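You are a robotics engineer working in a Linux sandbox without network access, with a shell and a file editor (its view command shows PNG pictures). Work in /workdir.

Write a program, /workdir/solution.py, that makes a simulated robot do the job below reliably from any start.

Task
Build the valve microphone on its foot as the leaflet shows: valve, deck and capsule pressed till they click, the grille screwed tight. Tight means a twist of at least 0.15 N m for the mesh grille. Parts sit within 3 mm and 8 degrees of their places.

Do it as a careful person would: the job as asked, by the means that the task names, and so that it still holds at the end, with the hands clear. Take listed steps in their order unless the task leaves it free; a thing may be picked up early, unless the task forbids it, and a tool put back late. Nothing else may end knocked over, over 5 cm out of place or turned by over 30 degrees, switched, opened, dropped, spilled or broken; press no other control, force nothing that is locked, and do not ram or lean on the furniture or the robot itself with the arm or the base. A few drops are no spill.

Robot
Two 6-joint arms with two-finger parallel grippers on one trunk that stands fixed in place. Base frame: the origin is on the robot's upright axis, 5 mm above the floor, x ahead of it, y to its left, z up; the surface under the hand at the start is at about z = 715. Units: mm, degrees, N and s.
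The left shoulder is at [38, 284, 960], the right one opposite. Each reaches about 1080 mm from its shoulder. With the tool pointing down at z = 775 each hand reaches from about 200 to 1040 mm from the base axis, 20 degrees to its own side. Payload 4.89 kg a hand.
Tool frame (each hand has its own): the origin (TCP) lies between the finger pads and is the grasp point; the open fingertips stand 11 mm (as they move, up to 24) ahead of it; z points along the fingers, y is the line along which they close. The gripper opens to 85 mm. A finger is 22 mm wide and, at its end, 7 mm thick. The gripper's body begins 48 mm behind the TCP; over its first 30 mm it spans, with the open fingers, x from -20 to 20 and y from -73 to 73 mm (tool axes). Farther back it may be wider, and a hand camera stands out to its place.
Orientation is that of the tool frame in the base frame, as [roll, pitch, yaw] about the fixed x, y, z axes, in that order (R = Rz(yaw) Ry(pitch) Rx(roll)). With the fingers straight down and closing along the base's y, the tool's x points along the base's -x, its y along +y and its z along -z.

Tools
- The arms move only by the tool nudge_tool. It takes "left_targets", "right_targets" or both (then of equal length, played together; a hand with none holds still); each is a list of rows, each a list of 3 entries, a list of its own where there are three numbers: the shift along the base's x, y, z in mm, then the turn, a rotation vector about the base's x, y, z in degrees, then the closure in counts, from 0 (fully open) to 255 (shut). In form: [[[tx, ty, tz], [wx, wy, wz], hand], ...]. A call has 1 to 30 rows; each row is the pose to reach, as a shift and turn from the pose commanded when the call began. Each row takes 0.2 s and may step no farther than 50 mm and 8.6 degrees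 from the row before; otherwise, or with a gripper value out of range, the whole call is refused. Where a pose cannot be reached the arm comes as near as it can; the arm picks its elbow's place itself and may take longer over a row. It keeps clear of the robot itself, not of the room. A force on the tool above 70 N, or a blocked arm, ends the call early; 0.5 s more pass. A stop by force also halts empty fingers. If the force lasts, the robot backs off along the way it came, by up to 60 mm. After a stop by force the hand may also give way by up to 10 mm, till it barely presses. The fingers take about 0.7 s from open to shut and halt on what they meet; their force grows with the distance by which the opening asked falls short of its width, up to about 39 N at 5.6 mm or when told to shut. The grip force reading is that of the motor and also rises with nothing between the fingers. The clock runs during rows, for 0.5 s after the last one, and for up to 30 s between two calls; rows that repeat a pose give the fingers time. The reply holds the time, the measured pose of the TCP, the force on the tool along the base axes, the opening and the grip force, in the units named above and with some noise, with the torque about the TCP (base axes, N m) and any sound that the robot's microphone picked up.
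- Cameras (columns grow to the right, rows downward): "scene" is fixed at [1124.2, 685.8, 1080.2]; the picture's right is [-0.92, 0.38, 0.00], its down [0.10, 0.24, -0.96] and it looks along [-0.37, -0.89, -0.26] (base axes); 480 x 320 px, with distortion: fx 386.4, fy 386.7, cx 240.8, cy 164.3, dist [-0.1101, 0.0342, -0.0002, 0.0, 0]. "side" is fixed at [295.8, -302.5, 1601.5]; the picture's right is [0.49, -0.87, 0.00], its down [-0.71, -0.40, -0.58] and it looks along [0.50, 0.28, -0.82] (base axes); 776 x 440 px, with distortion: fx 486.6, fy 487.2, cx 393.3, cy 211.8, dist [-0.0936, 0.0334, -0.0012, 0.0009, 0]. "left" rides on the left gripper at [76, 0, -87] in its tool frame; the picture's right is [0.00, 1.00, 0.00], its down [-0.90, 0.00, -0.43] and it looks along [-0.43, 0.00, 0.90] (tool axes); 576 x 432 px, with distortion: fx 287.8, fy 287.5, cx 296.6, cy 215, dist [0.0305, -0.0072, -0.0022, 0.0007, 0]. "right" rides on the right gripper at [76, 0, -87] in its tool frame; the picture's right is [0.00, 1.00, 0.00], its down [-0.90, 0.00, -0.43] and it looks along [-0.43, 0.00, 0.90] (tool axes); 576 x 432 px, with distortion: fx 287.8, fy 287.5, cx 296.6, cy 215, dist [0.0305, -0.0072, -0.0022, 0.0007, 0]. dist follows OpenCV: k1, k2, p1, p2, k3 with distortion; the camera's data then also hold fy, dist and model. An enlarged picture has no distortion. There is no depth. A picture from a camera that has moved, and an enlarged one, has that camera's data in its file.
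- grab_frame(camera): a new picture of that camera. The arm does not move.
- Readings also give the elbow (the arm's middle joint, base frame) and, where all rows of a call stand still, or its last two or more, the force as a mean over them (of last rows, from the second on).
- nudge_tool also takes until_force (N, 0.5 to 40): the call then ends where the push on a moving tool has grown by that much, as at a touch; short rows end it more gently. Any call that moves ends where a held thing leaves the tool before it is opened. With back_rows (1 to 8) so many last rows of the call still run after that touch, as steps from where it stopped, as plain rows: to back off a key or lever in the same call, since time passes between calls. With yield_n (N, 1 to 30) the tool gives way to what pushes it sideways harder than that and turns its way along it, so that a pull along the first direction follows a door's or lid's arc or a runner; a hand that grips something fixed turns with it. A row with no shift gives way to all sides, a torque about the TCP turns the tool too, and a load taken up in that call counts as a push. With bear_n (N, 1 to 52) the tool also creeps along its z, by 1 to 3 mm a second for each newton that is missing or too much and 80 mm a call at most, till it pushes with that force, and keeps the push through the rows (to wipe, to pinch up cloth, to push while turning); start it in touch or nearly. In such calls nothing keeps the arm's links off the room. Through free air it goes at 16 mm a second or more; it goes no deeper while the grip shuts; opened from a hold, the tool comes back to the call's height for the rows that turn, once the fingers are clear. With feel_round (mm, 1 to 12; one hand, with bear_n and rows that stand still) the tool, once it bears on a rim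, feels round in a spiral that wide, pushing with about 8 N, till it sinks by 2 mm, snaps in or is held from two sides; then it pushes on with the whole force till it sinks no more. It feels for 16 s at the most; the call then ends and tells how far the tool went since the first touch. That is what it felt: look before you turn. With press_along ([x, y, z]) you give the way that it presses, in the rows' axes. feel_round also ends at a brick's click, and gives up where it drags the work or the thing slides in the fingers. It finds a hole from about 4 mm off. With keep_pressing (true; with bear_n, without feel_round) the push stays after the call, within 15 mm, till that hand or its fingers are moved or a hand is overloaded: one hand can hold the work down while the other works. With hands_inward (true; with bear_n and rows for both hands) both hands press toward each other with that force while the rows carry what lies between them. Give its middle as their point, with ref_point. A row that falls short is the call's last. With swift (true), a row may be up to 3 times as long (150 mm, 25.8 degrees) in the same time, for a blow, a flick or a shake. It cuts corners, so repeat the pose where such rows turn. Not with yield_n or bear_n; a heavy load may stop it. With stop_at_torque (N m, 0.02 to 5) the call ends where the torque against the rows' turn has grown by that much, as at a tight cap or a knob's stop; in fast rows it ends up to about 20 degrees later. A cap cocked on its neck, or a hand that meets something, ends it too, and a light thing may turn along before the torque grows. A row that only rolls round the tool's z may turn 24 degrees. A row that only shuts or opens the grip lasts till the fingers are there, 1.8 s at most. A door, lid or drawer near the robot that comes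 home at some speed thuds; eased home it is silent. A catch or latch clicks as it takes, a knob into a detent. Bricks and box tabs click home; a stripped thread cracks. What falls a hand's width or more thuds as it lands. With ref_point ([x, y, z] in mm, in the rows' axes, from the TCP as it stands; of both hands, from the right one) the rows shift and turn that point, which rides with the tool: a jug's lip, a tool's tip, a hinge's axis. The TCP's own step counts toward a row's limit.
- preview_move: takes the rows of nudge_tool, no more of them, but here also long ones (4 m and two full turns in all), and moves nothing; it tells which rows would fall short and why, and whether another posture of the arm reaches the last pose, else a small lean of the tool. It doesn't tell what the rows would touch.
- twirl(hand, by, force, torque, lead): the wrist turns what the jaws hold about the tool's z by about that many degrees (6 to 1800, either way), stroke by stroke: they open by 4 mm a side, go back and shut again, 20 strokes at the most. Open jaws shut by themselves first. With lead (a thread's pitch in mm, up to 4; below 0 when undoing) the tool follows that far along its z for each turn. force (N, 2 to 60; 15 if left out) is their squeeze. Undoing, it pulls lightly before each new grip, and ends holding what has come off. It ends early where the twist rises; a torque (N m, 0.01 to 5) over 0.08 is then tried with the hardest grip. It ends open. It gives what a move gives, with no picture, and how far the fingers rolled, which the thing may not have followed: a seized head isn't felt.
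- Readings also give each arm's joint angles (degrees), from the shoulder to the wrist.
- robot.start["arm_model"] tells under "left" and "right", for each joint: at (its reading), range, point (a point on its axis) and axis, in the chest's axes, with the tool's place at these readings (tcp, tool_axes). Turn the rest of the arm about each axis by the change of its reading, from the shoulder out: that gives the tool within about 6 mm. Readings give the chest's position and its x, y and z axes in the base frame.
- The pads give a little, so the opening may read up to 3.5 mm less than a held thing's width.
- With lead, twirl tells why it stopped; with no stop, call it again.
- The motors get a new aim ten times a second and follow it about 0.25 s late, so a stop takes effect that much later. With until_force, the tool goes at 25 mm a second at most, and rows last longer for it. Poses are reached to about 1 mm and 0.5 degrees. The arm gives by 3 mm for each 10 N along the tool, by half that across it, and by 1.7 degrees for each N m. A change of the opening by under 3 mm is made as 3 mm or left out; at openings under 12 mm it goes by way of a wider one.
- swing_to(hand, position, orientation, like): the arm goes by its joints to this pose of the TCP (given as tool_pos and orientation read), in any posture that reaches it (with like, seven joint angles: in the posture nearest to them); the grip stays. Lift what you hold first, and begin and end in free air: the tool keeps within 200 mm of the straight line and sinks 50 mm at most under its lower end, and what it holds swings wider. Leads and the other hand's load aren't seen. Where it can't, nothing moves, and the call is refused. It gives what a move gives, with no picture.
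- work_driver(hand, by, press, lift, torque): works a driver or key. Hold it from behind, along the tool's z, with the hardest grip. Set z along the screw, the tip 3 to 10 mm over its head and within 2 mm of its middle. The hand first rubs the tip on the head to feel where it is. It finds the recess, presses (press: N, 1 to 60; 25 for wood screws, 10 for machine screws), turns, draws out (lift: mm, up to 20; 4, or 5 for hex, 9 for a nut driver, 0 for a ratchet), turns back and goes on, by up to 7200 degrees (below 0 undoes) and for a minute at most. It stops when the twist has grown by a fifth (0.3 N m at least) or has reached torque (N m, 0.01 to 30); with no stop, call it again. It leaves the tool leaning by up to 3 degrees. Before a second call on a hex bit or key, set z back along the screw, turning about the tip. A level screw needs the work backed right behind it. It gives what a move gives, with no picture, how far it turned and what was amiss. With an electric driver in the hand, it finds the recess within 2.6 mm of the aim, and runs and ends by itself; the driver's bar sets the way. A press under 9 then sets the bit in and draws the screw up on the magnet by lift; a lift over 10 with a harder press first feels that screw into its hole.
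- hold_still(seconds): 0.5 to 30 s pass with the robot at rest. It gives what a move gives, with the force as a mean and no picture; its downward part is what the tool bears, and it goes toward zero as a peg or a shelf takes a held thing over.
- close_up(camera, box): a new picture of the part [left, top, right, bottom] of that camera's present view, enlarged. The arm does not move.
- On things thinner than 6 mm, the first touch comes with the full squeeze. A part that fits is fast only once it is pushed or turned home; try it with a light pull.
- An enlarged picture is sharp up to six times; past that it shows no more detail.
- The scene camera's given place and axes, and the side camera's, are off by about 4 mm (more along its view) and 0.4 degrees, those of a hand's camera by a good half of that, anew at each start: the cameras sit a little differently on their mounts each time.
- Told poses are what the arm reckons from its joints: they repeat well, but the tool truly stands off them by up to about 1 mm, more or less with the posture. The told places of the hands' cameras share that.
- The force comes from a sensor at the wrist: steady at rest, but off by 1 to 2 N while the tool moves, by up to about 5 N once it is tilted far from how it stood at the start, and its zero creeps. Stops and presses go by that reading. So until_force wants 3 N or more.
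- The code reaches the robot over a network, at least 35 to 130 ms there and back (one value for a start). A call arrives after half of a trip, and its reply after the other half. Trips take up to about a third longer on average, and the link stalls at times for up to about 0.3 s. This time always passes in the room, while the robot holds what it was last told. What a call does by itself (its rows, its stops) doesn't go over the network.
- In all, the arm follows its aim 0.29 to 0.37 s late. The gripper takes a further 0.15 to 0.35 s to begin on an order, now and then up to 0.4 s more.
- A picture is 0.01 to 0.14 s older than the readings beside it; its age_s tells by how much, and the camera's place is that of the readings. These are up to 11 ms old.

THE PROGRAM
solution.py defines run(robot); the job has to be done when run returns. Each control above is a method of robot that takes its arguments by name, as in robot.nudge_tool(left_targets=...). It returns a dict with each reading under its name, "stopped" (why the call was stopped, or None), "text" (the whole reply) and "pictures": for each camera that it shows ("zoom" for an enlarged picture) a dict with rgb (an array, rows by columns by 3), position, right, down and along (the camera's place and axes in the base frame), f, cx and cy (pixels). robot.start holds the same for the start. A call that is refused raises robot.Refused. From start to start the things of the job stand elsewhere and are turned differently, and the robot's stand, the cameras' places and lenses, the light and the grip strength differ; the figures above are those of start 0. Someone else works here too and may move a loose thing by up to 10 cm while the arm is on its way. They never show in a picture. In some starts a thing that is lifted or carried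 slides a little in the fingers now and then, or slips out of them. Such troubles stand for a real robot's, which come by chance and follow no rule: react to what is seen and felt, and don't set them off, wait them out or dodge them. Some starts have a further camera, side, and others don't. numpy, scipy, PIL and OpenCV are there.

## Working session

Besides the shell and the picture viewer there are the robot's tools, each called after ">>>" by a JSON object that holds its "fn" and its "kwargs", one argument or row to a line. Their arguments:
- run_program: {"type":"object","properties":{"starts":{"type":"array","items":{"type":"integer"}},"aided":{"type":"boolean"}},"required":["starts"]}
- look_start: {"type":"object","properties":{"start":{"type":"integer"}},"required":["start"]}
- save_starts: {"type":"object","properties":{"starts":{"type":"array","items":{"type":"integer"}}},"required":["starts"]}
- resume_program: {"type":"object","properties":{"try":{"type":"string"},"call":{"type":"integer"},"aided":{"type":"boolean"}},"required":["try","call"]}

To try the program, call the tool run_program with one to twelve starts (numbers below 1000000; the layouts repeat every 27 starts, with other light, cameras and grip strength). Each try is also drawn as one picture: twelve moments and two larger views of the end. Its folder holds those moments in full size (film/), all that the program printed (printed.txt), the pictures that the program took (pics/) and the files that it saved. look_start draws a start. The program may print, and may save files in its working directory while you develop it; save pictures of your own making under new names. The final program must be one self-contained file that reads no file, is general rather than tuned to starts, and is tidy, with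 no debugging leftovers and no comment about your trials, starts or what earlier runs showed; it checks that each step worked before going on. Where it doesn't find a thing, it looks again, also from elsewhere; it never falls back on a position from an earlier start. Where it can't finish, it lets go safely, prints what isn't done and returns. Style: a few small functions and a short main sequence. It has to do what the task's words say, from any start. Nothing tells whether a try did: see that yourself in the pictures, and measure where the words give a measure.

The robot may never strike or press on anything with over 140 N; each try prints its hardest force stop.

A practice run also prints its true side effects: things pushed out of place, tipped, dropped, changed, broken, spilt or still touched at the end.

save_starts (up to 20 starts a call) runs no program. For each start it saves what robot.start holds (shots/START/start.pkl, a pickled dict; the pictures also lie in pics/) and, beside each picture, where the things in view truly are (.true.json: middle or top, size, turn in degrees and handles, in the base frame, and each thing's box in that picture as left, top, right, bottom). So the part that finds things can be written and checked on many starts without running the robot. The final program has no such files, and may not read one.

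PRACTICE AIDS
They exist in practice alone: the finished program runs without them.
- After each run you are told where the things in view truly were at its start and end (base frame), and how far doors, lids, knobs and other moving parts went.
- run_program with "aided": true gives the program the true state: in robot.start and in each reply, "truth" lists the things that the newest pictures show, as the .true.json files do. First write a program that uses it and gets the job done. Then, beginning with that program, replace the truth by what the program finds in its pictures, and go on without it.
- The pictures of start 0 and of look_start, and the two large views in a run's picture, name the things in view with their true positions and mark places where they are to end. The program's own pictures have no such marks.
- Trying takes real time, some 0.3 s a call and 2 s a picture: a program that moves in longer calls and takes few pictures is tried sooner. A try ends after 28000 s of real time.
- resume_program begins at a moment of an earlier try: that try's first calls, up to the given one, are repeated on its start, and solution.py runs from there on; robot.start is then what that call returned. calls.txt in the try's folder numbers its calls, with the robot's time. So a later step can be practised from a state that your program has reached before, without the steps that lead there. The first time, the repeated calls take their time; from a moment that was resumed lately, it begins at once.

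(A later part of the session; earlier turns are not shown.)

```bash
cd /workdir; cat src/p9_job.py
```

```text
# ---------------------------------------------------------------- handling the parts

def fit_nearby(part, views, others):
    """The part as the views show it, at most two centimetres from where it was thought to be."""
    poses = [shift(*part.middle) @ turn(z=angle) @ shift(*-part.middle) @ part.pose for angle in (0, -5, 5)]
    fit = best([slide(placed(part, pose), views, grid(18, 1.2), others) for pose in poses], 1)[0]
    fit.swell = 0
    locate(fit, views, [4, 4, 3, 3, 3, 0.01, 1], fit.pose[:3, :3], others, 85, slack=5, reaches=(1.3, 0.8, 0.5, 0.3))
    return fit


def examine(world, arm, part):
    """Measure a loose part from close by; gives it as it is, and the views."""
    others, spin_known, part.spin_known = world.others(part), part.spin_known, False
    arm.open_to(85)
    views = (views_of(world, arm, part.middle, part.reach + 16, (200, 260), 2, 20)
             or views_of(world, arm, part.middle, part.reach + 16, (330, 400), 2, 12))
    fits = [way for start in both_ways(part) for way in both_ways(fit_nearby(start, views, others))]
    part = max((slide(fit, views, hiders=others) for fit in fits), key=lambda fit: fit.evidence)
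    if abs(part.pose[2, 2]) > 0.999:
        upright = turn(*np.degrees(np.cross(part.pose[:3, 2], UP)) * np.sign(part.pose[2, 2]))
        part.pose = shift(*part.middle) @ upright @ shift(*-part.middle) @ part.pose
    spread = [1, 1, 1, sway(part), sway(part), 0.01, 0.5]
    if locate(part, views, spread, part.pose[:3, :3], others, 85) < 0.38 or abs(part.swell) > 4.5:
        raise Lost('the %s is not where it was' % part.name)
    if part.name == 'card':
        part = keyed(part, views, others)
    elif spin_known and part.pose[2, 2] > 0.999:
        part.spin_known = True
    else:
        part.pose = part.pose @ turn(z=bearing(part.pose[2, :3]))
    world.parts[part.name] = part
    return part, views


def both_ways(part):
    """The part, and the part turned end for end, unless it lies on its side as a hand has put it."""
    laid = part.handled and abs(part.pose[2, 2]) < 0.3
    return [part] if laid else [part, placed(part, part.pose @ end_for_end(part))]


def sway(part):
    """By how many degrees a loose part's axis may be off: not at all if it stands squarely."""
    return 0.01 if abs(part.pose[2, 2]) > 0.9999 else 0.5


def keyed(part, views, hiders=()):
    """The part, turned so that its two holes lie as the views show them."""
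    part = spun(part, views, hiders, range(0, 180, 2))
    locate(part, views, [0.5, 0.5, 0.5, sway(part), sway(part), 4, 0.01], part.pose[:3, :3], hiders)
    return part


def pick(world, arm, part, grip, views, final):
    """Take the part with this grip, after a last look, and lift it."""
    arm.opening = min(grip.width + OPENING, 85)
    arm.open_to(arm.opening)
    travel(world, arm, part.pose @ grip.pose @ shift(z=-STANDOFF))
    last, others = arm.look(part.middle, part.reach + 10), world.others(part)
    spread = [1, 1, 1, sway(part), sway(part), 2 if part.name == 'card' else 0.01, 0.7]
    if locate(copy.copy(part), [last], spread, part.pose[:3, :3], others, arm.width, slack=2) < 0.33:
        raise Lost('the %s has been moved' % part.name)
    locate(part, views + [last], spread, part.pose[:3, :3], others, arm.width)
    arm.go(part.pose @ grip.pose @ shift(z=-25), until_force=8)
    arm.go(part.pose @ grip.pose, mm=2.5, until_force=6)
    if norm((part.pose @ grip.pose - arm.pose)[:3, 3]) > 3:
        raise Trouble('the hand does not get to the %s' % part.name)
    held = inv(arm.pose) @ part.pose
    held[1, 3] -= apply(held, grip.pose[None, :3, 3] * UP)[0, 1]
    arm.open_to(grip.width - 8 if part.name == 'foam' else 0)
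    if abs(arm.width + 2 - grip.width) > 4.5 and part.name != 'foam':
        raise Lost('the fingers missed the %s' % part.name)
    part.pose, part.handled = arm.pose @ held, True
    world.uses[grip.kind] += 1
    if final:
        check_hold(arm, part, spin=0.01, swell=0.5)
    arm.part, arm.held = part, inv(arm.pose) @ part.pose
    lift(world, arm)
    arm.clicks_owed = int(part.name in CLICKING)


def lift(world, arm):
    """Raise the held part till it is free; let go if it holds fast."""
    name = arm.part.name
    if arm.move(shift(z=headroom(world, arm.part, arm.part.pose)) @ arm.pose, mm=5, until_force=6)['stopped']:
        let_go(arm)
        arm.clicks_owed = 0
        raise Lost('the %s does not come free' % name)


def fit_in_hand(arm, part, views, spin, swell):
    """The held part as the views show it, and their support; only clear signs make it slid or turned far."""
    across, axis, fit, slid = arm.pose[:3, 1], part.pose[:3, 2], copy.copy(part), copy.copy(part)
    axes = Rotation.from_matrix(np.c_[np.cross(across, axis), across, axis]).as_matrix()
    spread = [0.6, 0.5, 0.6, 0.1, 1, spin, swell]
    support = locate(fit, views, spread, axes, width=arm.width, slack=1.5)
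    rival = locate(slid, views, [2, 0.5, 5, 0.3, 6, spin, swell], axes, width=arm.width, slack=9,
                   reaches=(2, 1.3, 0.8, 0.5, 0.3, 0.2))
    if rival > support + 0.06 + 0.015 * norm(difference(fit.pose, slid.pose)[1]):
        fit, support = slid, rival
    if spin > 1:
        turned = spun(fit, views, angles=range(-36, 37, 2))
        if turned.evidence > slide(fit, views).evidence + 8:
            return turned, locate(turned, views, spread, axes, width=arm.width)
    return fit, support


def check_hold(arm, part, spin=2, swell=0.1):
    """See how the part now sits between the fingers; of the squeezed foam, only that it is there."""
    views = [arm.look(part.middle, part.reach + 9)]
    if part.name == 'foam':
        fit, support = part, hue_share(part, views)
    else:
        fit, support = fit_in_hand(arm, part, views, spin if part.name == 'card' else 0.01, swell)
    if support < 0.28:
        raise Lost('the %s does not sit in the fingers as it should' % part.name)
    part.pose, part.swell, arm.held = fit.pose, fit.swell, inv(arm.pose) @ fit.pose


def let_go(arm):
    """Open the fingers a little and draw them back."""
    arm.part = None
    arm.open_to(arm.opening)
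    arm.go(arm.pose @ shift(z=-STANDOFF), mm=15)


def best_turn(world, arm, goals):
    """Of these poses for the held part, the one with the most room for the arm."""
    rise = headroom(world, arm.part, goals[0])
    poses = np.array(goals) @ inv(arm.held)
    costs = awkwardness(world, arm, poses, arm.width + 2, rise) + outlook(world, arm.part, np.array(goals))
    if costs.min() >= NEVER:
        raise NoWay('the %s cannot be put there with this grip' % arm.part.name)
    return goals[np.argmin(costs + 0.2 * norm(poses[:, :3, 0] - arm.pose[:3, 0], axis=1))]


def set_down(world, arm):
    """Put the held part on a free spot: upright if the grip allows, else on its side."""
    part, pads_level = arm.part, turn(z=-bearing(arm.held[2 if abs(arm.held[2, 2]) < 0.7 else 0, :3]))
    for tilts in (*rests(part), (180,)):
        with contextlib.suppress(NoWay):
            goals = np.vstack([spins(stand) for stand in stands(world, arm, part, tilts)])
            goal = best_turn(world, arm, goals @ pads_level)
            travel(world, arm, shift(z=45) @ goal @ inv(arm.held))
            arm.move(shift(z=8) @ goal @ inv(arm.held), mm=5, until_force=4)
            arm.move(shift(z=-8) @ goal @ inv(arm.held), mm=1.5, until_force=3)
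            return let_go(arm)
    raise NoWay('there is no place to put the %s down' % part.name)


def show_underside(world, arm):
    """Let the other hand's camera find the holes under the held deck."""
    viewer, deck = world.partner(arm), arm.part
    poses = [frame((x, 30 * arm.side + y, world.table + z)) @ turn(z=-yaw * arm.side) @ turn(y=-tilt) @ DOWN
             for z in (230, 280) for y in (0, 100) for x in (560, 480) for yaw, tilt in ((90, 60), (70, 70))]
    poses = [pose for pose in poses if world.clearance(arm, joints_for(arm.side, pose[None]))[0] > 30]
    for _ in visit(world, arm, poses):
        spots = viewpoints(world, viewer, deck.middle, (260, 310), 999, (50, 60, 70, 80), (0,), 25)
        spots.sort(key=lambda pose: unit((pose @ viewer.eye)[:3, 3] - deck.middle) @ deck.pose[:3, 2])
        for _ in visit(world, viewer, spots[:6:2]):
            views, fit = [viewer.look(deck.middle, deck.reach + 14)], copy.copy(deck)
            if locate(fit, views, [4, 4, 4, 1, 1, 0.01, 0.5], fit.pose[:3, :3], slack=9) > 0.35:
                spin = turn(z=difference(deck.pose, keyed(fit, views).pose)[1] @ deck.pose[:3, 2])
                arm.held, deck.spin_known = arm.held @ spin, True
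                return park(world, viewer, world.foot.middle)
        park(world, viewer, world.foot.middle)
    raise Trouble('the holes under the deck were not seen')


def plan_fetch(world, arms, part, reluctance):
    """The arm and the grip to take the part with, and whether it can be built in with that grip."""
    options = [(0, world.builder, None)] + [
        (reluctance * (k + 1) + 10 * (arm is not world.builder), arm, tilts)
        for k, tilts in enumerate(rests(part)) for arm in arms if k == 0 or part.pose[2, 2] < 0.5]
    cost, chosen = np.inf, (None, None, False)
    for extra, arm, tilts in options:
        if arm in arms and extra < cost:
            grip = plan_grasp(world, arm, part, stands(world, arm, part, tilts) if tilts else seats(world, part))
            if grip and grip.cost + extra < cost:
                cost, chosen = grip.cost + extra, (arm, grip, not tilts)
    return chosen


def choose_arm(world, part, reluctance):
    """The arm that is to take the part, or None. If neither has room, less is allowed for the blur of the clutter."""
    for daring in (0, 20):
        world.daring = daring
        armless = copy.copy(world)
        armless.arms = []
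        arm, _, _ = plan_fetch(armless, [world.builder, world.partner(world.builder)], part, reluctance)
        if arm:
            return arm
    return None


def fetch(world, name, may_clear=True):
    """End with the part in the building hand, held so that it can be built in; turn or pass it over if need be."""
    for reluctance in (25, 30, 40, 60, 120, 240):
        arm = choose_arm(world, world.parts[name], reluctance)
        if not arm:
            if may_clear and make_room(world, world.parts[name]):
                continue
            break
        park(world, world.partner(arm), world.parts[name].middle)
        part, views = examine(world, arm, world.parts[name])
        _, grip, final = plan_fetch(world, [arm], part, reluctance)
        if grip:
            pick(world, arm, part, grip, views, final)
            if final:
                return
            set_down(world, arm)
    raise Lost('the %s cannot be gripped where it seems to be' % name)


def make_room(world, part):
    """Move the loose part that lies nearest to this one to a free spot; tells whether any was in the way."""
    gap, name = min([(part.distance(apply(other.pose, other.rim)).min(), other.name)
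                     for other in world.others(part) if other.name in SEATS], default=(NEVER, None))
    if gap < 50:
        fetch(world, name, may_clear=False)
        set_down(world, world.builder)
    return gap < 50


# ---------------------------------------------------------------- building

# How far above its seat a part may stand before it is pressed or screwed home.
PROUD = collections.defaultdict(float, valve=7.3, deck=2.5, capsule=2.5, grille=6.5, foam=35)
CLICK_FORCES, GENTLE_FORCES = (12, 20, 28, 36, 44) + (52,) * 10, (7,)
TOLERANCE, SLIDE, SNUG, TIGHT, THREAD, STROKE_STEP = 2.5, 4, 0.075, 0.15, 1400, 8


def check_foot(world, arm):
    """Measure the foot from where the hand stands; tells whether it is still in its place."""
    foot = copy.copy(world.foot)
    foot.pose = shift(z=world.level(foot.middle[None])[0] - foot.pose[2, 3]) @ foot.pose
    views = [arm.look(foot.pose[:3, 3] + UP * 0.45 * foot.height, 0.9 * foot.reach)]
    there = locate(foot, views, [2, 2, 0.15, 0.01, 0.01, 2, 0.3], hiders=[arm.part], width=arm.width, slack=6,
                   reaches=(1.3, 0.8, 0.5, 0.3, 0.2)) > 0.45
    if there:
        world.parts['foot'] = foot
    return there


def lower(world, arm, spin, wary):
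    """Bring the held part over its seat and down, if wary only with the foot in sight; tells whether it got there."""
    name, proud = arm.part.name, max(PROUD[arm.part.name], TOLERANCE)
    height, guided = np.array(SEATS[name]) * world.size
    goals = [pose for seat in seats(world, arm.part) for pose in spins(seat)[::HALF_TURN if name in KEYED else 1]]
    seat, held = turn(z=spin) @ inv(world.foot.pose) @ best_turn(world, arm, goals), arm.held

    def tool(above):
        return world.foot.pose @ shift(z=above) @ seat @ inv(arm.held)
    travel(world, arm, tool(world.foot.height - height + 20))
    for above in sorted({world.foot.height + 12, guided + 6}, reverse=True):
        arm.ease(tool(above - height), until_force=5)
        check_hold(arm, arm.part)
        if (not check_foot(world, arm) and wary) or norm(difference(held, arm.held)[1]) > 8:
            return False
    arm.go(tool(guided - height + 3))
    arm.move(tool(proud - 7.5 if name == 'foam' else -6), mm=2.5, until_force=4)
    for feel in (0, 0, 1.5, 2.5):
        if arm.pose[2, 3] > tool(proud)[2, 3]:
            if feel:
                arm.bear([arm.pose] * 3, 9, feel_round=feel)
            deeper = shift(z=(tool(-12) - arm.pose)[2, 3]) @ arm.pose
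            arm.move(deeper, mm=2.5, until_force=17 if name == 'valve' else 9)
    *aside, above = (arm.pose - tool(0))[:3, 3]
    return -4.5 < above < proud and norm(aside) < 4


def guide_foam(arm):
    """Let the squeezed foam become round again, and guide it down between the fingers so that it does not cock."""
    foam, arm.part = arm.part, None
    arm.open_to(2 * foam.radius - 2)
    arm.move(shift(z=-21) @ arm.pose, mm=2.5, until_force=4)


def peel_off(arm):
    """Open by steps while the hand sinks, so that a pad that clings cannot lift the part off."""
    width, arm.part = arm.width, None
    for gap in (3, 8, 14, 22):
        arm.opening = width + gap
        arm.open_to(arm.opening, sink=1.6)


def insert(world, arm):
    """Put the held part on the foot and let go of it."""
    part = arm.part
    for attempt, spin in enumerate((0, 0, 4, -4)):
        if lower(world, arm, spin, wary=not attempt):
            break
        lift(world, arm)
        if not check_foot(world, arm):
            seek_foot(world, arm)
    else:
        raise Trouble('the %s does not go into its place' % part.name)
    if part.name == 'foam':
        guide_foam(arm)
    elif part.name in ('deck', 'grille'):
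        peel_off(arm)
    let_go(arm)
    if not check_seat(world, arm, part, PROUD[part.name] + TOLERANCE):
        raise Trouble('the %s sits askew' % part.name)


def above_seat(world, part):
    """How far above its seat the part stands; NEVER unless it is upright on the foot's axis."""
    middle = shift(z=part.height / 2)
    offsets = [inv(seat @ middle) @ part.pose @ middle for seat in seats(world, part)]
    return min(abs(o[2, 3]) if norm(o[:2, 3]) < 3 and o[2, 2] > 0.99 else NEVER for o in offsets)


def check_seat(world, arm, part, allowed):
    """Tell whether a part on the foot stands at most so far above its seat; in doubt, look from more sides."""
    views, heights = [arm.look(part.middle, part.reach + 20)], np.outer(np.arange(-PROUD[part.name] - 4, 8, 0.7), UP)
    for doubt in (1, 0):
        if not doubt:
            views += views_of(world, arm, part.middle, part.reach + 20, (220, 280), 2, 20)
        fits = [slide(way, views, heights, [world.foot]) for way in (both_ways(part) if part.name == 'can' else [part])]
        fit = max(fits, key=lambda fit: fit.evidence)
        support = locate(fit, views, [0.5, 0.5, 3, 0.5, 0.5, 0.01, 0.2], hiders=[world.foot], width=arm.width, slack=2)
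        if support > 0.4 + 0.18 * doubt and above_seat(world, fit) < allowed - doubt:
            break
    if support <= 0.4:
        raise Lost('the %s is not on the foot' % part.name)
    part.pose = fit.pose
    return above_seat(world, part) < allowed


def push(arm, goal, forces):
    """Push down along the upright line through the goal, harder and then rocking, till it clicks; then ease off."""
    for k, force in enumerate(forces):
        rock = 0.25 * max(k - 6, 0) * turn(z=90 * k)[:3, 0]
        arm.bear([shift(*rock + UP * (arm.pose - goal)[2, 3]) @ goal] * 10, force)
        if arm.clicks_owed <= 0 or (goal - arm.pose)[2, 3] > 10:
            break
    arm.bear([arm.pose] * 10, 5)


def press(world, arm, part, forces):
    """Push on the part's top with the shut fingers."""
    top = SEATS[part.name][0] * part.size + part.height
    options = [(3 * cost + extra, pose) for *tilt, cost in TILTS[:9]
               for poses in [spins(world.foot.pose) @ pads_at(top + 1, 0, *tilt)]
               for pose, extra in zip(poses, awkwardness(world, arm, poses, 0, 40, [part.name], back=0)
                                      + 0.2 * norm(poses[:, :3, 0] - arm.pose[:3, 0], axis=1))]
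    cost, goal = min(options, key=lambda option: option[0])
    if cost >= NEVER:
        raise NoWay('there is no room to press the %s' % part.name)
    arm.open_to(0)
    travel(world, arm, shift(z=PROUD[part.name] + 20) @ goal)
    arm.move(shift(z=-8) @ goal, mm=2.5, until_force=4)
    push(arm, goal, forces)
    arm.go(shift(z=35) @ goal, mm=10)
    arm.open_to(60)


def plan_stroke(world, arm, grille):
    """The tool poses of as long a clockwise stroke on the grille's upper end as the arm can make."""
    axis, width = seats(world, grille)[0], 2 * grille.radius
    axis[:2, 3] = grille.pose[:2, 3]
    turns = np.array([turn(z=-angle) for angle in range(0, 600, STROKE_STEP)])
    for *tilt, _ in TILTS:
        poses = axis @ turns @ pads_at(34 * grille.size, width, *tilt)
        free = awkwardness(world, arm, poses, 85 - OPENING, 30, [grille.name]) < 15
        runs = [[pose for pose, _ in run] for usable, run in itertools.groupby(zip(poses, free), lambda pair: pair[1])
                if usable]
        if runs and len(max(runs, key=len)) > 7:
            return max(runs, key=len)[:26]
    raise NoWay('there is no room to turn the grille')


def strokes(world, arm, grille, degrees):
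    """Bring the hand over the grille, again and again, to turn it so far clockwise; yields the stroke's poses."""
    stroke, arm.opening = plan_stroke(world, arm, grille)[::np.sign(degrees)], 85
    travel(world, arm, stroke[0] @ shift(z=-STANDOFF))
    for _ in range(0, abs(degrees), STROKE_STEP * (len(stroke) - 1)):
        reached = np.argmin([norm(difference(arm.pose, pose)[1]) for pose in stroke])
        unhindered(arm.follow(shift(z=30) @ stroke[reached::-1]))
        yield stroke


def at_height(arm, poses):
    """The poses, brought to just under the height at which the tool stands."""
    return shift(z=(arm.pose - poses[0])[2, 3] - 1) @ poses


@contextlib.contextmanager
def pinching(arm, grille, pose, squeeze=85):
    """Hold the grille for a while from this tool pose, with the opening so much under its width."""
    arm.open_to(85)
    arm.go(pose, mm=4, until_force=6)
    arm.open_to(2 * grille.radius - squeeze)
    if abs(arm.width + 2 - 2 * grille.radius) > 4.5:
        raise Lost('the fingers missed the grille')
    yield
    arm.open_to(85)


def wind_up(arm, stroke, zero):
    """Turn in small steps till the twist is well above what is asked, or the hold gives; gives the torques read."""
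    twists = [TIGHT]
    steps = (pose for pair in zip(stroke, stroke[1:])
             for pose in between(*pair, degrees=1.2 if twists[-1] > SNUG else STROKE_STEP / 2 + 1))
    for pose in steps:
        unhindered(arm.bear(at_height(arm, [pose] * 3), 14 if max(twists[-3:]) > SNUG else 7))
        twists.append(arm.torque[2] - zero)
        firm = min(twists[-4:]) > 1.6 * TIGHT or twists[-1] > 2 * TIGHT
        if firm or arm.clicks_owed > 0 or (pose - arm.pose)[2, 3] > SLIDE:
            break
    return zero + np.array(twists[1:])


def tighten(arm, grille, stroke, squeeze):
    """One stroke with the grille between the fingers; tells how it then sits."""
    zero = arm.torque[2]
    with pinching(arm, grille, stroke[0], squeeze):
        torques = wind_up(arm, stroke, zero)
        slid = (stroke[0] - arm.pose)[2, 3] > SLIDE
    twists = torques - arm.torque[2]
    if twists[-1] > 1.55 * TIGHT:
        return 'tight'
    return 'snug' if twists.max() > SNUG or slid else 'loose'


def run_down(arm, grille, stroke):
    """One stroke with the fingertips on top, since a grip may pry the deck loose; tells how the grille then sits."""
    arm.open_to(1.3 * grille.radius)
    zero = arm.torque[2]
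    if not arm.move(shift(z=6) @ stroke[0], mm=2.5, until_force=4)['stopped']:
        raise Lost('the fingers missed the grille')
    arm.bear([arm.pose] * 5, 12)
    stopped = arm.bear(at_height(arm, stroke[1:]), 12, stop_at_torque=1.25 * SNUG)['stopped']
    torque = zero + 1.6 * SNUG if stopped else arm.torque[2]
    arm.move(shift(z=20) @ arm.pose)
    return 'snug' if torque - arm.torque[2] > SNUG else 'loose'


def screw(world, arm, grille):
    """Run the grille down and tighten it with no more squeeze than it takes; bearing down keeps the foot still."""
    state, squeeze = 'loose', 3.5
    for k, stroke in enumerate(strokes(world, arm, grille, 3 * THREAD)):
        overdue = (k - 3) * STROKE_STEP * len(stroke) > THREAD
        if state == 'loose' and not overdue:
            state = run_down(arm, grille, stroke)
        else:
            state = tighten(arm, grille, stroke if state == 'loose' else stroke[:6], squeeze)
            squeeze *= 1.7 if state == 'snug' else 1
        if state == 'tight' or arm.clicks_owed > 0:
            break
    else:
        raise Trouble('the grille does not get tight')
    let_go(arm)
    if arm.clicks_owed > 0:
        reseat_deck(world, arm, grille)
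        raise Trouble('the deck came loose under the grille')


def reseat_deck(world, arm, grille):
    """Undo the grille and push the deck home with it; the deck does not click while the thread holds."""
    for stroke in strokes(world, arm, grille, -THREAD):
        with pinching(arm, grille, stroke[0]):
            arm.bear(at_height(arm, stroke), 12)
    with pinching(arm, grille, arm.pose):
        push(arm, arm.pose, CLICK_FORCES[:6])
    let_go(arm)
    if arm.clicks_owed > 0:
        press(world, arm, grille, CLICK_FORCES[:6])


def build_in(world, name):
    """Do one step of the leaflet."""
    arm = world.builder
    if name not in world.parts:
        raise Lost('the %s has not been found' % name)
    if above_seat(world, world.parts[name]) >= PROUD[name] + TOLERANCE:
        fetch(world, name)
        if name == 'deck':
            show_underside(world, arm)
        park(world, world.partner(arm), world.foot.middle)
        insert(world, arm)
    part = world.parts[name]
    if name == 'grille':
        screw(world, arm, part)
    elif arm.clicks_owed > 0 or above_seat(world, part) >= TOLERANCE:
        press(world, arm, part, CLICK_FORCES if name in CLICKING else GENTLE_FORCES)
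    if not check_seat(world, arm, part, TOLERANCE) or arm.clicks_owed > 0:
        raise Trouble('the %s did not go home' % name)
    world.parts['foot'] = Part('foot', world.size, world.foot.pose, (*world.foot.built, world.parts.pop(name).name))


# ---------------------------------------------------------------- the job

# A measurement that has nothing to work on ends in a ValueError or an IndexError.
SETBACKS = (Trouble, ValueError, IndexError)


def empty_hands(world):
    """Put down what a hand still holds, and open it."""
    for arm in world.arms:
        if arm.part:
            lift(world, arm)
            set_down(world, arm)
        elif arm.closure:
            let_go(arm)
        arm.open_to(85)


def insist(world, task, *names):
    """Do a task; after a mishap, free the hands, seek what was lost and begin again."""
    mishap = None
    for attempt in range(9):
        try:
            if mishap:
                empty_hands(world)
            if names and (isinstance(mishap, Lost) or attempt % 3 == 2):
                if attempt % 3 == 2:
                    seek_foot(world, world.builder)
                if not find_parts(world, names):
                    raise Lost('the %s is nowhere to be seen' % names)
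            return task(world, *names)
        except SETBACKS as trouble:
            print('Mishap:', trouble)
            mishap = trouble
            world.mishaps += [arm.pose for arm in world.arms]
    raise mishap


def withdraw(world):
    empty_hands(world)
    for arm in world.arms if world.parts else ():
        park(world, arm, world.foot.middle)


def run(robot):
    world = World([Arm(robot, name) for name in SIDES])
    try:
        insist(world, survey)
        for name in SEATS:
            insist(world, build_in, name)
    except SETBACKS as trouble:
        print('Stopped, because %s. Not built in: %s.' % (trouble, ', '.join(world.to_do)))
    with contextlib.suppress(*SETBACKS):
        insist(world, withdraw)
```

```bash
cd /workdir; cat src/p1_base.py src/p3_fit.py
```

```text
"""Build the valve microphone on its foot.

The hands' cameras map the bench and find the parts by their shapes. In the leaflet's order, each part is then
measured, turned upright or passed to the building arm if need be, put on the foot, pressed or screwed home, and
checked by sight, by its click or by the twist that it bears.
"""
import collections
import contextlib
import copy
import functools
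import itertools
import re

import cv2
import numpy as np
from numpy.linalg import inv, norm
from scipy import ndimage
from scipy.spatial import cKDTree
from scipy.spatial.distance import cdist
from scipy.spatial.transform import Rotation


class Trouble(Exception):
    """A step did not work."""


class NoWay(Trouble):
    """A move could not be planned."""


class Lost(Trouble):
    """A part is not where it was thought to be."""


# ---------------------------------------------------------------- poses (4 x 4, mm, degrees)

def frame(position=(0, 0, 0), axes=np.eye(3)):
    pose = np.eye(4)
    pose[:3, :3], pose[:3, 3] = axes, position
    return pose


def shift(x=0, y=0, z=0):
    return frame((x, y, z))


def turn(x=0, y=0, z=0):
    return frame(axes=Rotation.from_rotvec((x, y, z), degrees=True).as_matrix())


def step(six):
    return shift(*six[:3]) @ turn(*six[3:6])


def apply(pose, points):
    return points @ np.swapaxes(pose[..., :3, :3], -1, -2) + pose[..., None, :3, 3]


def unit(v):
    return v / (norm(v, axis=-1, keepdims=True) + 1e-12)


def bearing(v):
    return np.degrees(np.arctan2(v[1], v[0]))


def difference(start, goal):
    """The shift and the rotation vector, in base axes, that lead from start to goal."""
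    rotation = Rotation.from_matrix(goal[:3, :3] @ start[:3, :3].T)
    return goal[:3, 3] - start[:3, 3], rotation.as_rotvec(degrees=True)


def between(start, goal, mm=45, degrees=8):
    """Poses on the straight way to goal, without start."""
    move, rotation = difference(start, goal)
    n = int(np.ceil(max(norm(move) / mm, norm(rotation) / degrees, 1)))
    return [frame(start[:3, 3] + move * k, turn(*rotation * k)[:3, :3] @ start[:3, :3])
            for k in np.arange(1, n + 1) / n]


DOWN = turn(y=180)
UP = np.array([0, 0, 1.0])


# ---------------------------------------------------------------- the arms

SIDES = {'left': 1, 'right': -1}
UPPER_ARM, FOREARM, WRIST_STEP, WRIST_SIDE, HAND_LENGTH = 425, 392, 100, 134, 242
JOINT_RANGE = np.array([[-160, -85, 15, -55, 25, -166], [160, 105, 156, 260, 155, 166]])


def arm_base(side):
    return np.array([60, 420 * side, 960.0])


def arm_plane(heading):
    zero = np.zeros_like(heading)
    return (np.stack([np.cos(heading), np.sin(heading), zero], -1),
            np.stack([-np.sin(heading), np.cos(heading), zero], -1))


def dot(a, b):
    return (a * b).sum(-1)


def joints_for(side, poses, leeway=0):
    """Joint angles that reach the tool poses, NaN where none do."""
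    x, y, z, at = (poses[..., :3, k] for k in range(4))
    wrist = at - HAND_LENGTH * z - arm_base(side)
    aside = WRIST_SIDE / norm(wrist[..., :2], axis=-1)
    heading = np.arctan2(wrist[..., 1], wrist[..., 0]) + side * np.arcsin(np.where(aside < 1, aside, np.nan))
    ahead, across = arm_plane(heading)
    link = unit(np.cross(z, across))
    out, up = dot(wrist - WRIST_STEP * link, ahead), (wrist - WRIST_STEP * link)[..., 2]
    stretch = (out ** 2 + up ** 2 - UPPER_ARM ** 2 - FOREARM ** 2) / (2 * UPPER_ARM * FOREARM)
    elbow = np.arccos(np.clip(stretch, -1, 1))
    lift = np.arctan2(out, up) - np.arctan2(FOREARM * np.sin(elbow), UPPER_ARM + FOREARM * np.cos(elbow))
    q = np.degrees(np.stack([
        -side * heading, lift, elbow, lift + elbow + np.arctan2(link[..., 2], dot(link, ahead)),
        np.arccos(np.clip(side * dot(z, across), -1, 1)), np.arctan2(-side * dot(y, link), -dot(x, link))], -1))
    within = ((q >= JOINT_RANGE[0] - leeway) & (q <= JOINT_RANGE[1] + leeway)).all(-1, keepdims=True)
    return np.where(within, q, np.nan)


def chain(side, joints):
    """The tool poses at these joint angles, and the two ends of each of the arm's links."""
    q = np.radians(np.moveaxis(joints, -1, 0))[..., None]
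    ahead, across = arm_plane(-side * q[0, ..., 0])
    inward = -side * across
    base = arm_base(side) + 0 * ahead
    elbow = base + UPPER_ARM * (np.sin(q[1]) * ahead + np.cos(q[1]) * UP)
    end = elbow + FOREARM * (np.sin(q[1] + q[2]) * ahead + np.cos(q[1] + q[2]) * UP)
    link = np.cos(q[3] - q[1] - q[2]) * ahead + np.sin(q[3] - q[1] - q[2]) * UP
    wrist = end + WRIST_STEP * link + WRIST_SIDE * inward
    z = side * np.cos(q[4]) * across + np.sin(q[4]) * np.cross(across, link)
    x = -np.cos(q[5]) * link + side * np.sin(q[5]) * np.cross(z, link)
    poses = np.zeros(z.shape[:-1] + (4, 4))
    poses[..., :3, :] = np.stack([x, np.cross(z, x), z, wrist + HAND_LENGTH * z], -1)
    poses[..., 3, 3] = 1
    return poses, [(base + 138 * inward, elbow + 138 * inward), (elbow + 147 * inward, elbow + 27 * inward),
                   (elbow + 9 * inward, end + 9 * inward + 8 * unit(end - elbow)),
                   (end - 13 * inward, end + WRIST_SIDE * inward),
                   (wrist - 120 * link, wrist), (wrist - 20 * z, wrist + 110 * z)]


def fingertip(width):
    """How far the fingertips stand ahead of the TCP at this opening."""
    return np.sqrt(57.15 ** 2 - (width / 2 - 4.9) ** 2) - 32.04


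def camera_pose(picture):
    axes = np.array([picture[k] for k in ('right', 'down', 'along')], float).T
    return frame(picture['position'], Rotation.from_matrix(axes).as_matrix())


def lens_matrix(picture):
    return np.array([[picture['f'], 0, picture['cx']], [0, picture['f'], picture['cy']], [0, 0, 1]])


def unhindered(reply):
    if reply['stopped']:
        raise Trouble(reply['stopped'])


class Arm:
    """An arm with its camera; part is what it holds, and held the pose of that in the tool frame."""

    def __init__(self, robot, name):
        self.robot, self.name, self.side = robot, name, SIDES[name]
        self.closure, self.opening, self.clicks_owed = 0, 85, 0
        self.part = self.held = None
        self.read(robot.start)
        self.lens = robot.start['pictures'][name]
        self.eye = self.told_eye = inv(self.pose) @ camera_pose(self.lens)

    def call(self, tool, **arguments):
        try:
            return getattr(self.robot, tool)(**arguments)
        except self.robot.Refused as refusal:
            raise Trouble('%s was refused: %s' % (tool, refusal)) from None

    def read(self, reply):
        axes = Rotation.from_euler('xyz', reply[self.name + '_orientation'], degrees=True).as_matrix()
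        self.stand(frame(reply[self.name + '_tool_pos'], axes))
        self.width = reply[self.name + '_width']
        self.force = np.array(reply[self.name + '_contact_force'])
        self.torque = np.array(reply[self.name + '_wrist_torque'])
        heard = ''.join(re.findall('heard:.*', reply['text']))
        self.clicks_owed += heard.count('pop') - heard.count('snap') - heard.count('click')
        if self.part and ('left the tool' in (reply['stopped'] or '') or self.width < 4):
            name, self.part = self.part.name, None
            raise Lost('the %s slipped out of the fingers' % name)
        return reply

    def stand(self, pose):
        self.pose = pose
        if self.part:
            self.part.pose = pose @ self.held

    @property
    def joints(self):
        return joints_for(self.side, self.pose, leeway=360)

    @property
    def load(self):
        return apply(self.held, self.part.rim) if self.part else None

    def follow(self, poses, degrees=8.5, **options):
        """Go through the poses, up to the first stop; gives the last reply."""
        while True:
            poses = between(self.pose, poses[0], 49, degrees) + list(poses[1:])
            rows = [[*(v.tolist() for v in difference(self.pose, pose)), self.closure] for pose in poses[:30]]
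            reply, poses = self.read(self.call('nudge_tool', **{self.name + '_targets': rows}, **options)), poses[30:]
            if reply['stopped'] or not poses:
                return reply

    def move(self, goal, mm=45, **options):
        """A straight move, as far as the arm reaches."""
        poses = np.array(between(self.pose, goal, mm))
        poses = poses[~np.isnan(joints_for(self.side, poses, leeway=10)).any(1)]
        return self.follow(list(poses) or [self.pose], **options)

    def go(self, goal, mm=45, **options):
        """A straight move on which nothing should be met."""
        unhindered(self.move(goal, mm, **options))

    def ease(self, goal, **options):
        """Come down on the goal in rows that are short enough to leave no lag, yet not skipped."""
        poses = between(self.pose, shift(z=5) @ goal, 12) if self.pose[2, 3] > goal[2, 3] + 7 else []
        unhindered(self.follow(poses + [shift(z=2.4) @ goal, goal], **options))

    def bear(self, poses, force, **options):
        """Go through the poses while pushing down with this force."""
        return self.follow(poses, bear_n=force, press_along=[0, 0, -1], **options)

    def open_to(self, width, sink=0):
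        self.closure = int(np.clip(round((85 - width) * 3), 0, 255))
        if self.follow([shift(z=-sink) @ self.pose])['stopped']:
            self.follow([self.pose])

    def photograph(self, box):
        picture = self.call('close_up', camera=self.name, box=[int(v) for v in box])['pictures']['zoom']
        self.stand(camera_pose(picture) @ inv(self.told_eye))
        return View(picture['rgb'], lens_matrix(picture), self.pose, self.eye)

    def look(self, point=None, radius=None):
        """An undistorted picture of the whole view, or of so much round a point."""
        size = np.array(self.lens['rgb'].shape[1::-1])
        middle, half = size / 2, size / 2
        if point is not None:
            seen = lens_matrix(self.lens) @ apply(inv(self.pose @ self.eye), np.array([point]))[0]
            half = half * np.clip(2 * radius * self.lens['f'] / seen[2] / size[1], 1 / 6, 1)
            middle = np.clip(seen[:2] / seen[2], half, size - half)
        return self.photograph([*(middle - half), *(middle + half)])

    def look_closely(self):
        """The view above the fingers at three times the size, put together from enlarged pictures."""
        whole, size = self.look(), np.array(self.lens['rgb'].shape[1::-1])
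        enlarge, shape = np.diag([3.0, 3, 1]), (3 * whole.size[0], 2 * whole.size[1])
        rgb = cv2.warpAffine(whole.rgb, enlarge[:2], shape, borderMode=cv2.BORDER_REPLICATE)
        for corner in itertools.product((0, 0.32, 0.64), (0, 0.32)):
            tile = self.photograph([*(size * corner), *(size * np.add(corner, 0.36))])
            warp = (enlarge @ whole.matrix @ inv(tile.matrix))[:2]
            inside = cv2.warpAffine(np.ones(tile.size[::-1], 'u1'), warp, shape, flags=cv2.INTER_NEAREST) > 0
            patch = cv2.warpAffine(tile.rgb, warp, shape, borderMode=cv2.BORDER_REPLICATE)[inside]
            rgb[inside] = np.minimum(patch * (rgb[inside].mean(0) / patch.mean(0)), 255)
        return View(rgb, enlarge @ whole.matrix, self.pose, self.eye)


# ---------------------------------------------------------------- fitting shapes to pictures

def toned(picture):
    return cv2.GaussianBlur(np.sqrt(picture.astype('f4') + 8), (0, 0), 1.0)


class View:
    """An undistorted picture of a hand's camera."""

    def __init__(self, rgb, matrix, tool, eye):
        self.rgb, self.matrix, self.tool, self.eye = rgb, matrix, tool, eye
        self.f, self.centre, self.size = matrix[0, 0], matrix[:2, 2], np.array(rgb.shape[1::-1])

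    @property
    def pose(self):
        return self.tool @ self.eye

    def pixels(self, seen):
        return self.centre + self.f * seen[..., :2] / seen[..., 2:]

    def shows(self, pixels, margin=3):
        return ((pixels > margin) & (pixels < self.size - 1 - margin)).all(-1)

    def trace(self, relative, edges):
        """Pixels and normals of the edges of a model with this pose relative to the camera."""
        pixels = self.pixels(apply(relative, edges[:, 0]))
        along = unit(self.pixels(apply(relative, edges[:, 0] + 0.1 * edges[:, 1])) - pixels)
        return pixels, along[:, ::-1] * (1, -1)

    def grain(self, blur):
        """How strong the edges are and which way they run, as a vector of twice their angle."""
        twice, power = 0, 1.2 ** 2
        for tone in map(toned, cv2.split(self.rgb)):
            slope = (cv2.Sobel(tone, -1, 1, 0) + 1j * cv2.Sobel(tone, -1, 0, 1)) ** 2
            twice += slope
            power += abs(slope)
        return cv2.GaussianBlur(np.dstack([twice.real / power, twice.imag / power]), (0, 0), blur)

    def sketch(self):
        """The grain in hundredths, blurred so that an edge counts from a millimetre or two away."""
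        return np.round(100 * self.grain(max(1.3, self.f / 400))).astype(np.int8)

    def match(self, pose, edges, moves):
        """How well edges with this pose lie on those of the picture, after each of the moves."""
        relative = inv(self.pose) @ pose
        nu, nv = self.trace(relative, edges)[1].T
        seen = apply(relative, edges[:, 0]).astype('f4') + (moves @ self.pose[:3, :3]).astype('f4')[:, None]
        pixels = np.float32(self.f) / np.maximum(seen[..., 2:], 1) * seen[..., :2] + self.centre.astype('f4')
        grain = cv2.remap(self.sketch, pixels, None, cv2.INTER_NEAREST).astype('f4')
        return grain.reshape(len(moves), -1) @ np.c_[nu * nu - nv * nv, 2 * nu * nv].astype('f4').ravel() / 100

    def best_shift(self, pixels, normals, reach):
        """The shift of at most reach pixels that lays a traced outline best on the picture's edges."""
        reach, shown = int(reach), self.shows(pixels)
        (u, v), (nu, nv) = np.round(pixels[shown]).astype(int).T, normals[shown].T
        stencil = np.zeros((*self.rgb.shape[:2], 2), 'f4')
        np.add.at(stencil, (v, u), np.c_[nu * nu - nv * nv, 2 * nu * nv])
        grain = cv2.copyMakeBorder(self.grain(2), reach, reach, reach, reach, cv2.BORDER_CONSTANT)
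        return np.array(cv2.minMaxLoc(cv2.matchTemplate(grain, stencil, cv2.TM_CCORR))[3]) - reach

    def snap(self, pixels, normals, reach):
        """For each point, the distance along its normal to the likeliest edge, and that edge's strength."""
        t = np.arange(-int(2.5 * reach) - 3, int(2.5 * reach) + 4.0)
        lines = pixels[:, None] + normals[:, None] * t[:, None]
        (left, top), (right, bottom) = np.clip([lines.min((0, 1)) - 8, lines.max((0, 1))], 0, self.size - 9).astype(int)
        patch, lines = toned(self.rgb[top:bottom + 9, left:right + 9]), lines - (left, top)
        tone = sum(cv2.remap(patch, (lines + k * normals[:, None, ::-1] * (1, -1)).astype('f4'), None,
                             cv2.INTER_LINEAR, borderMode=cv2.BORDER_REPLICATE) for k in (-1.5, 0, 1.5))
        slope = norm(tone[:, 2:] - tone[:, :-2], axis=2) / 6
        before, peak, after, t = slope[:, :-2], slope[:, 1:-1], slope[:, 2:], t[2:-2]
        strength = (peak >= before) * (peak > after) * peak ** 2 / (peak ** 2 + 0.25 ** 2)
        best = np.arange(len(pixels)), (strength * np.exp(-0.5 * (t / reach) ** 2)).argmax(1)
        exact = 0.5 * (before - after)[best] / np.minimum((before - 2 * peak + after)[best], -1e-6)
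        return t[best[1]] + np.clip(exact, -1, 1), strength[best] * self.shows(pixels)


def solve(errors, x, weights, spread, tolerance):
    """A few robust Gauss-Newton steps that make errors(x) small; spread is what x may plausibly be."""
    for _ in range(3):
        error = errors(x)
        slopes = np.array([(errors(x + d) - error) / 1e-3 for d in np.eye(len(x)) * 1e-3])
        weighted = slopes * weights / (1 + (error / tolerance) ** 2)
        x = x - np.linalg.solve(weighted @ slopes.T + np.diag(spread ** -2.0), weighted @ error + x / spread ** 2)
    return x


def align(sights, place, spread, slack=0, reaches=(0.8, 0.5, 0.3, 0.2)):
    """Find the parameters x that lay the models' edges on those of the pictures.

    sights lists (view, edges) and place(x) each model's pose relative to that camera. The models may
    be up to slack mm off at first. Gives x, and for each sight the share of its edges that are found.
    """
    spread = np.array(spread, float)
    x = np.zeros(len(spread))
    for reach in ([slack] if slack else []) + list(reaches):
        marks, weights, found = [], [], []
        for (view, edges), relative in zip(sights, place(x)):
            pixels, normals = view.trace(relative, edges)
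            per_mm = view.f / np.median(apply(relative, edges[:, 0])[:, 2])
            if reach is slack:
                offset, strength = normals @ view.best_shift(pixels, normals, slack * per_mm), view.shows(pixels)
            else:
                offset, strength = view.snap(pixels, normals, max(reach * per_mm, 1.3))
            marks.append((pixels + normals * offset[:, None], normals))
            weights.append(strength * min(1, 100 / len(edges)) * (0.1 if reach is slack else 3))
            found.append((strength * (abs(offset) < max(0.25 * per_mm, 1.2))).sum() / max(view.shows(pixels).sum(), 1))

        def errors(x):
            return np.concatenate([dot(view.pixels(apply(relative, edges[:, 0])) - mark, normals) for
                                   (view, edges), relative, (mark, normals) in zip(sights, place(x), marks)])
        x = solve(errors, x, np.concatenate(weights), spread, 50 if reach is slack else 0.6 + 2 * reach)
    return x, np.array(found)


def grown(percent):
    return np.diag([1 + percent / 100] * 3 + [1])


def behind(eye, points, centres, radii):
    """Which points the balls hide from eye."""
    along = unit(points - eye) @ (centres - eye).T
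    nearest = np.clip(along, 0, norm(points - eye, axis=1)[:, None])
    return (dot(centres - eye, centres - eye) - 2 * nearest * along + nearest ** 2 < radii ** 2).any(1)


def visible_edges(part, view, hiders=(), width=None, most=999):
    """The part's edges that neither the hiders nor the view's own fingers, at this opening, hide."""
    eye = view.pose[:3, 3]
    edges = part.edges(apply(inv(part.pose), eye[None])[0], most)
    points = apply(part.pose, edges[:, 0])
    shown = view.shows(view.pixels(apply(inv(view.pose), points)), -20)
    for other in hiders:
        if other.name != part.name and behind(eye, part.middle[None], other.middle[None], other.reach + part.reach):
            shown &= ~other.hides(apply(inv(other.pose), points), apply(inv(other.pose), eye[None])[0])
    if width is not None:
        balls = hand_balls(round(width))[:-9]
        shown &= ~behind(eye, points, apply(view.tool, balls[:, :3]), balls[:, 3])
    return edges[shown]


def locate(part, views, spread, axes=np.eye(3), hiders=(), width=None, **search):
    """Correct the part's pose from the views; spread tells how far it may shift along and turn about the axes.

    Gives the share of its edges that the pictures bear out.
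    """
    pivot, start = frame(part.middle, axes), part.pose
    sights = [(view, visible_edges(part, view, hiders, width)) for view in views]
    sights = [sight for sight in sights if len(sight[1]) > 10]
    if not sights:
        return 0
    cameras, rest = np.array([inv(view.pose) @ pivot for view, _ in sights]), inv(pivot) @ start
    x, found = align(sights, lambda x: cameras @ (step(x) @ grown(part.swell + x[6]) @ rest), spread, **search)
    part.pose, part.swell = pivot @ step(x) @ rest, part.swell + x[6]
    return found.mean()


def calibrate_by_pads(arm):
    """Find how the hand's camera truly sits, from the open fingers' pads."""
    arm.open_to(85)
    arm.pad_sights = [(arm.look(apply(arm.pose, np.array([[0, 46 * side, -8]]))[0], 27), pad_edges(side))
                      for side in (1, -1)]
    fits = []
    for eye in (arm.told_eye @ shift(z=depth) for depth in range(-9, 10, 3)):
        x, found = align(arm.pad_sights, lambda x: [inv(eye @ step(x))] * 2, [2, 2, 2, 0.25, 0.25, 0.25], 8)
        fits.append((found.mean(), eye @ step(x)))
    arm.eye = max(fits, key=lambda fit: fit[0])[1]


def calibrate_on_foot(arm, foot, views):
    """Fit the camera's mount, the foot's pose and the parts' size to views from several sides."""
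    sights = [(view, visible_edges(foot, view, width=85)) for view in views] + arm.pad_sights
    tools = np.array([inv(view.tool) @ foot.pose for view in views])

    def place(x):
        eye = inv(arm.eye @ step(x[:6]))
        return [*(eye @ tools @ step(x[6:12]) @ grown(x[12])), eye, eye]
    spread = [1, 1, 1, 0.3, 0.3, 0.3, 3, 3, 3, 0.1, 0.1, 3, 2]
    x, found = align(sights, place, spread, reaches=(1.5, 1, 0.6, 0.4, 0.3, 0.3))
    arm.eye = arm.eye @ step(x[:6])
    for view in views:
        view.eye = arm.eye
    return Part('foot', foot.size * (1 + x[12] / 100), foot.pose @ step(x[6:12])), found.mean()
```

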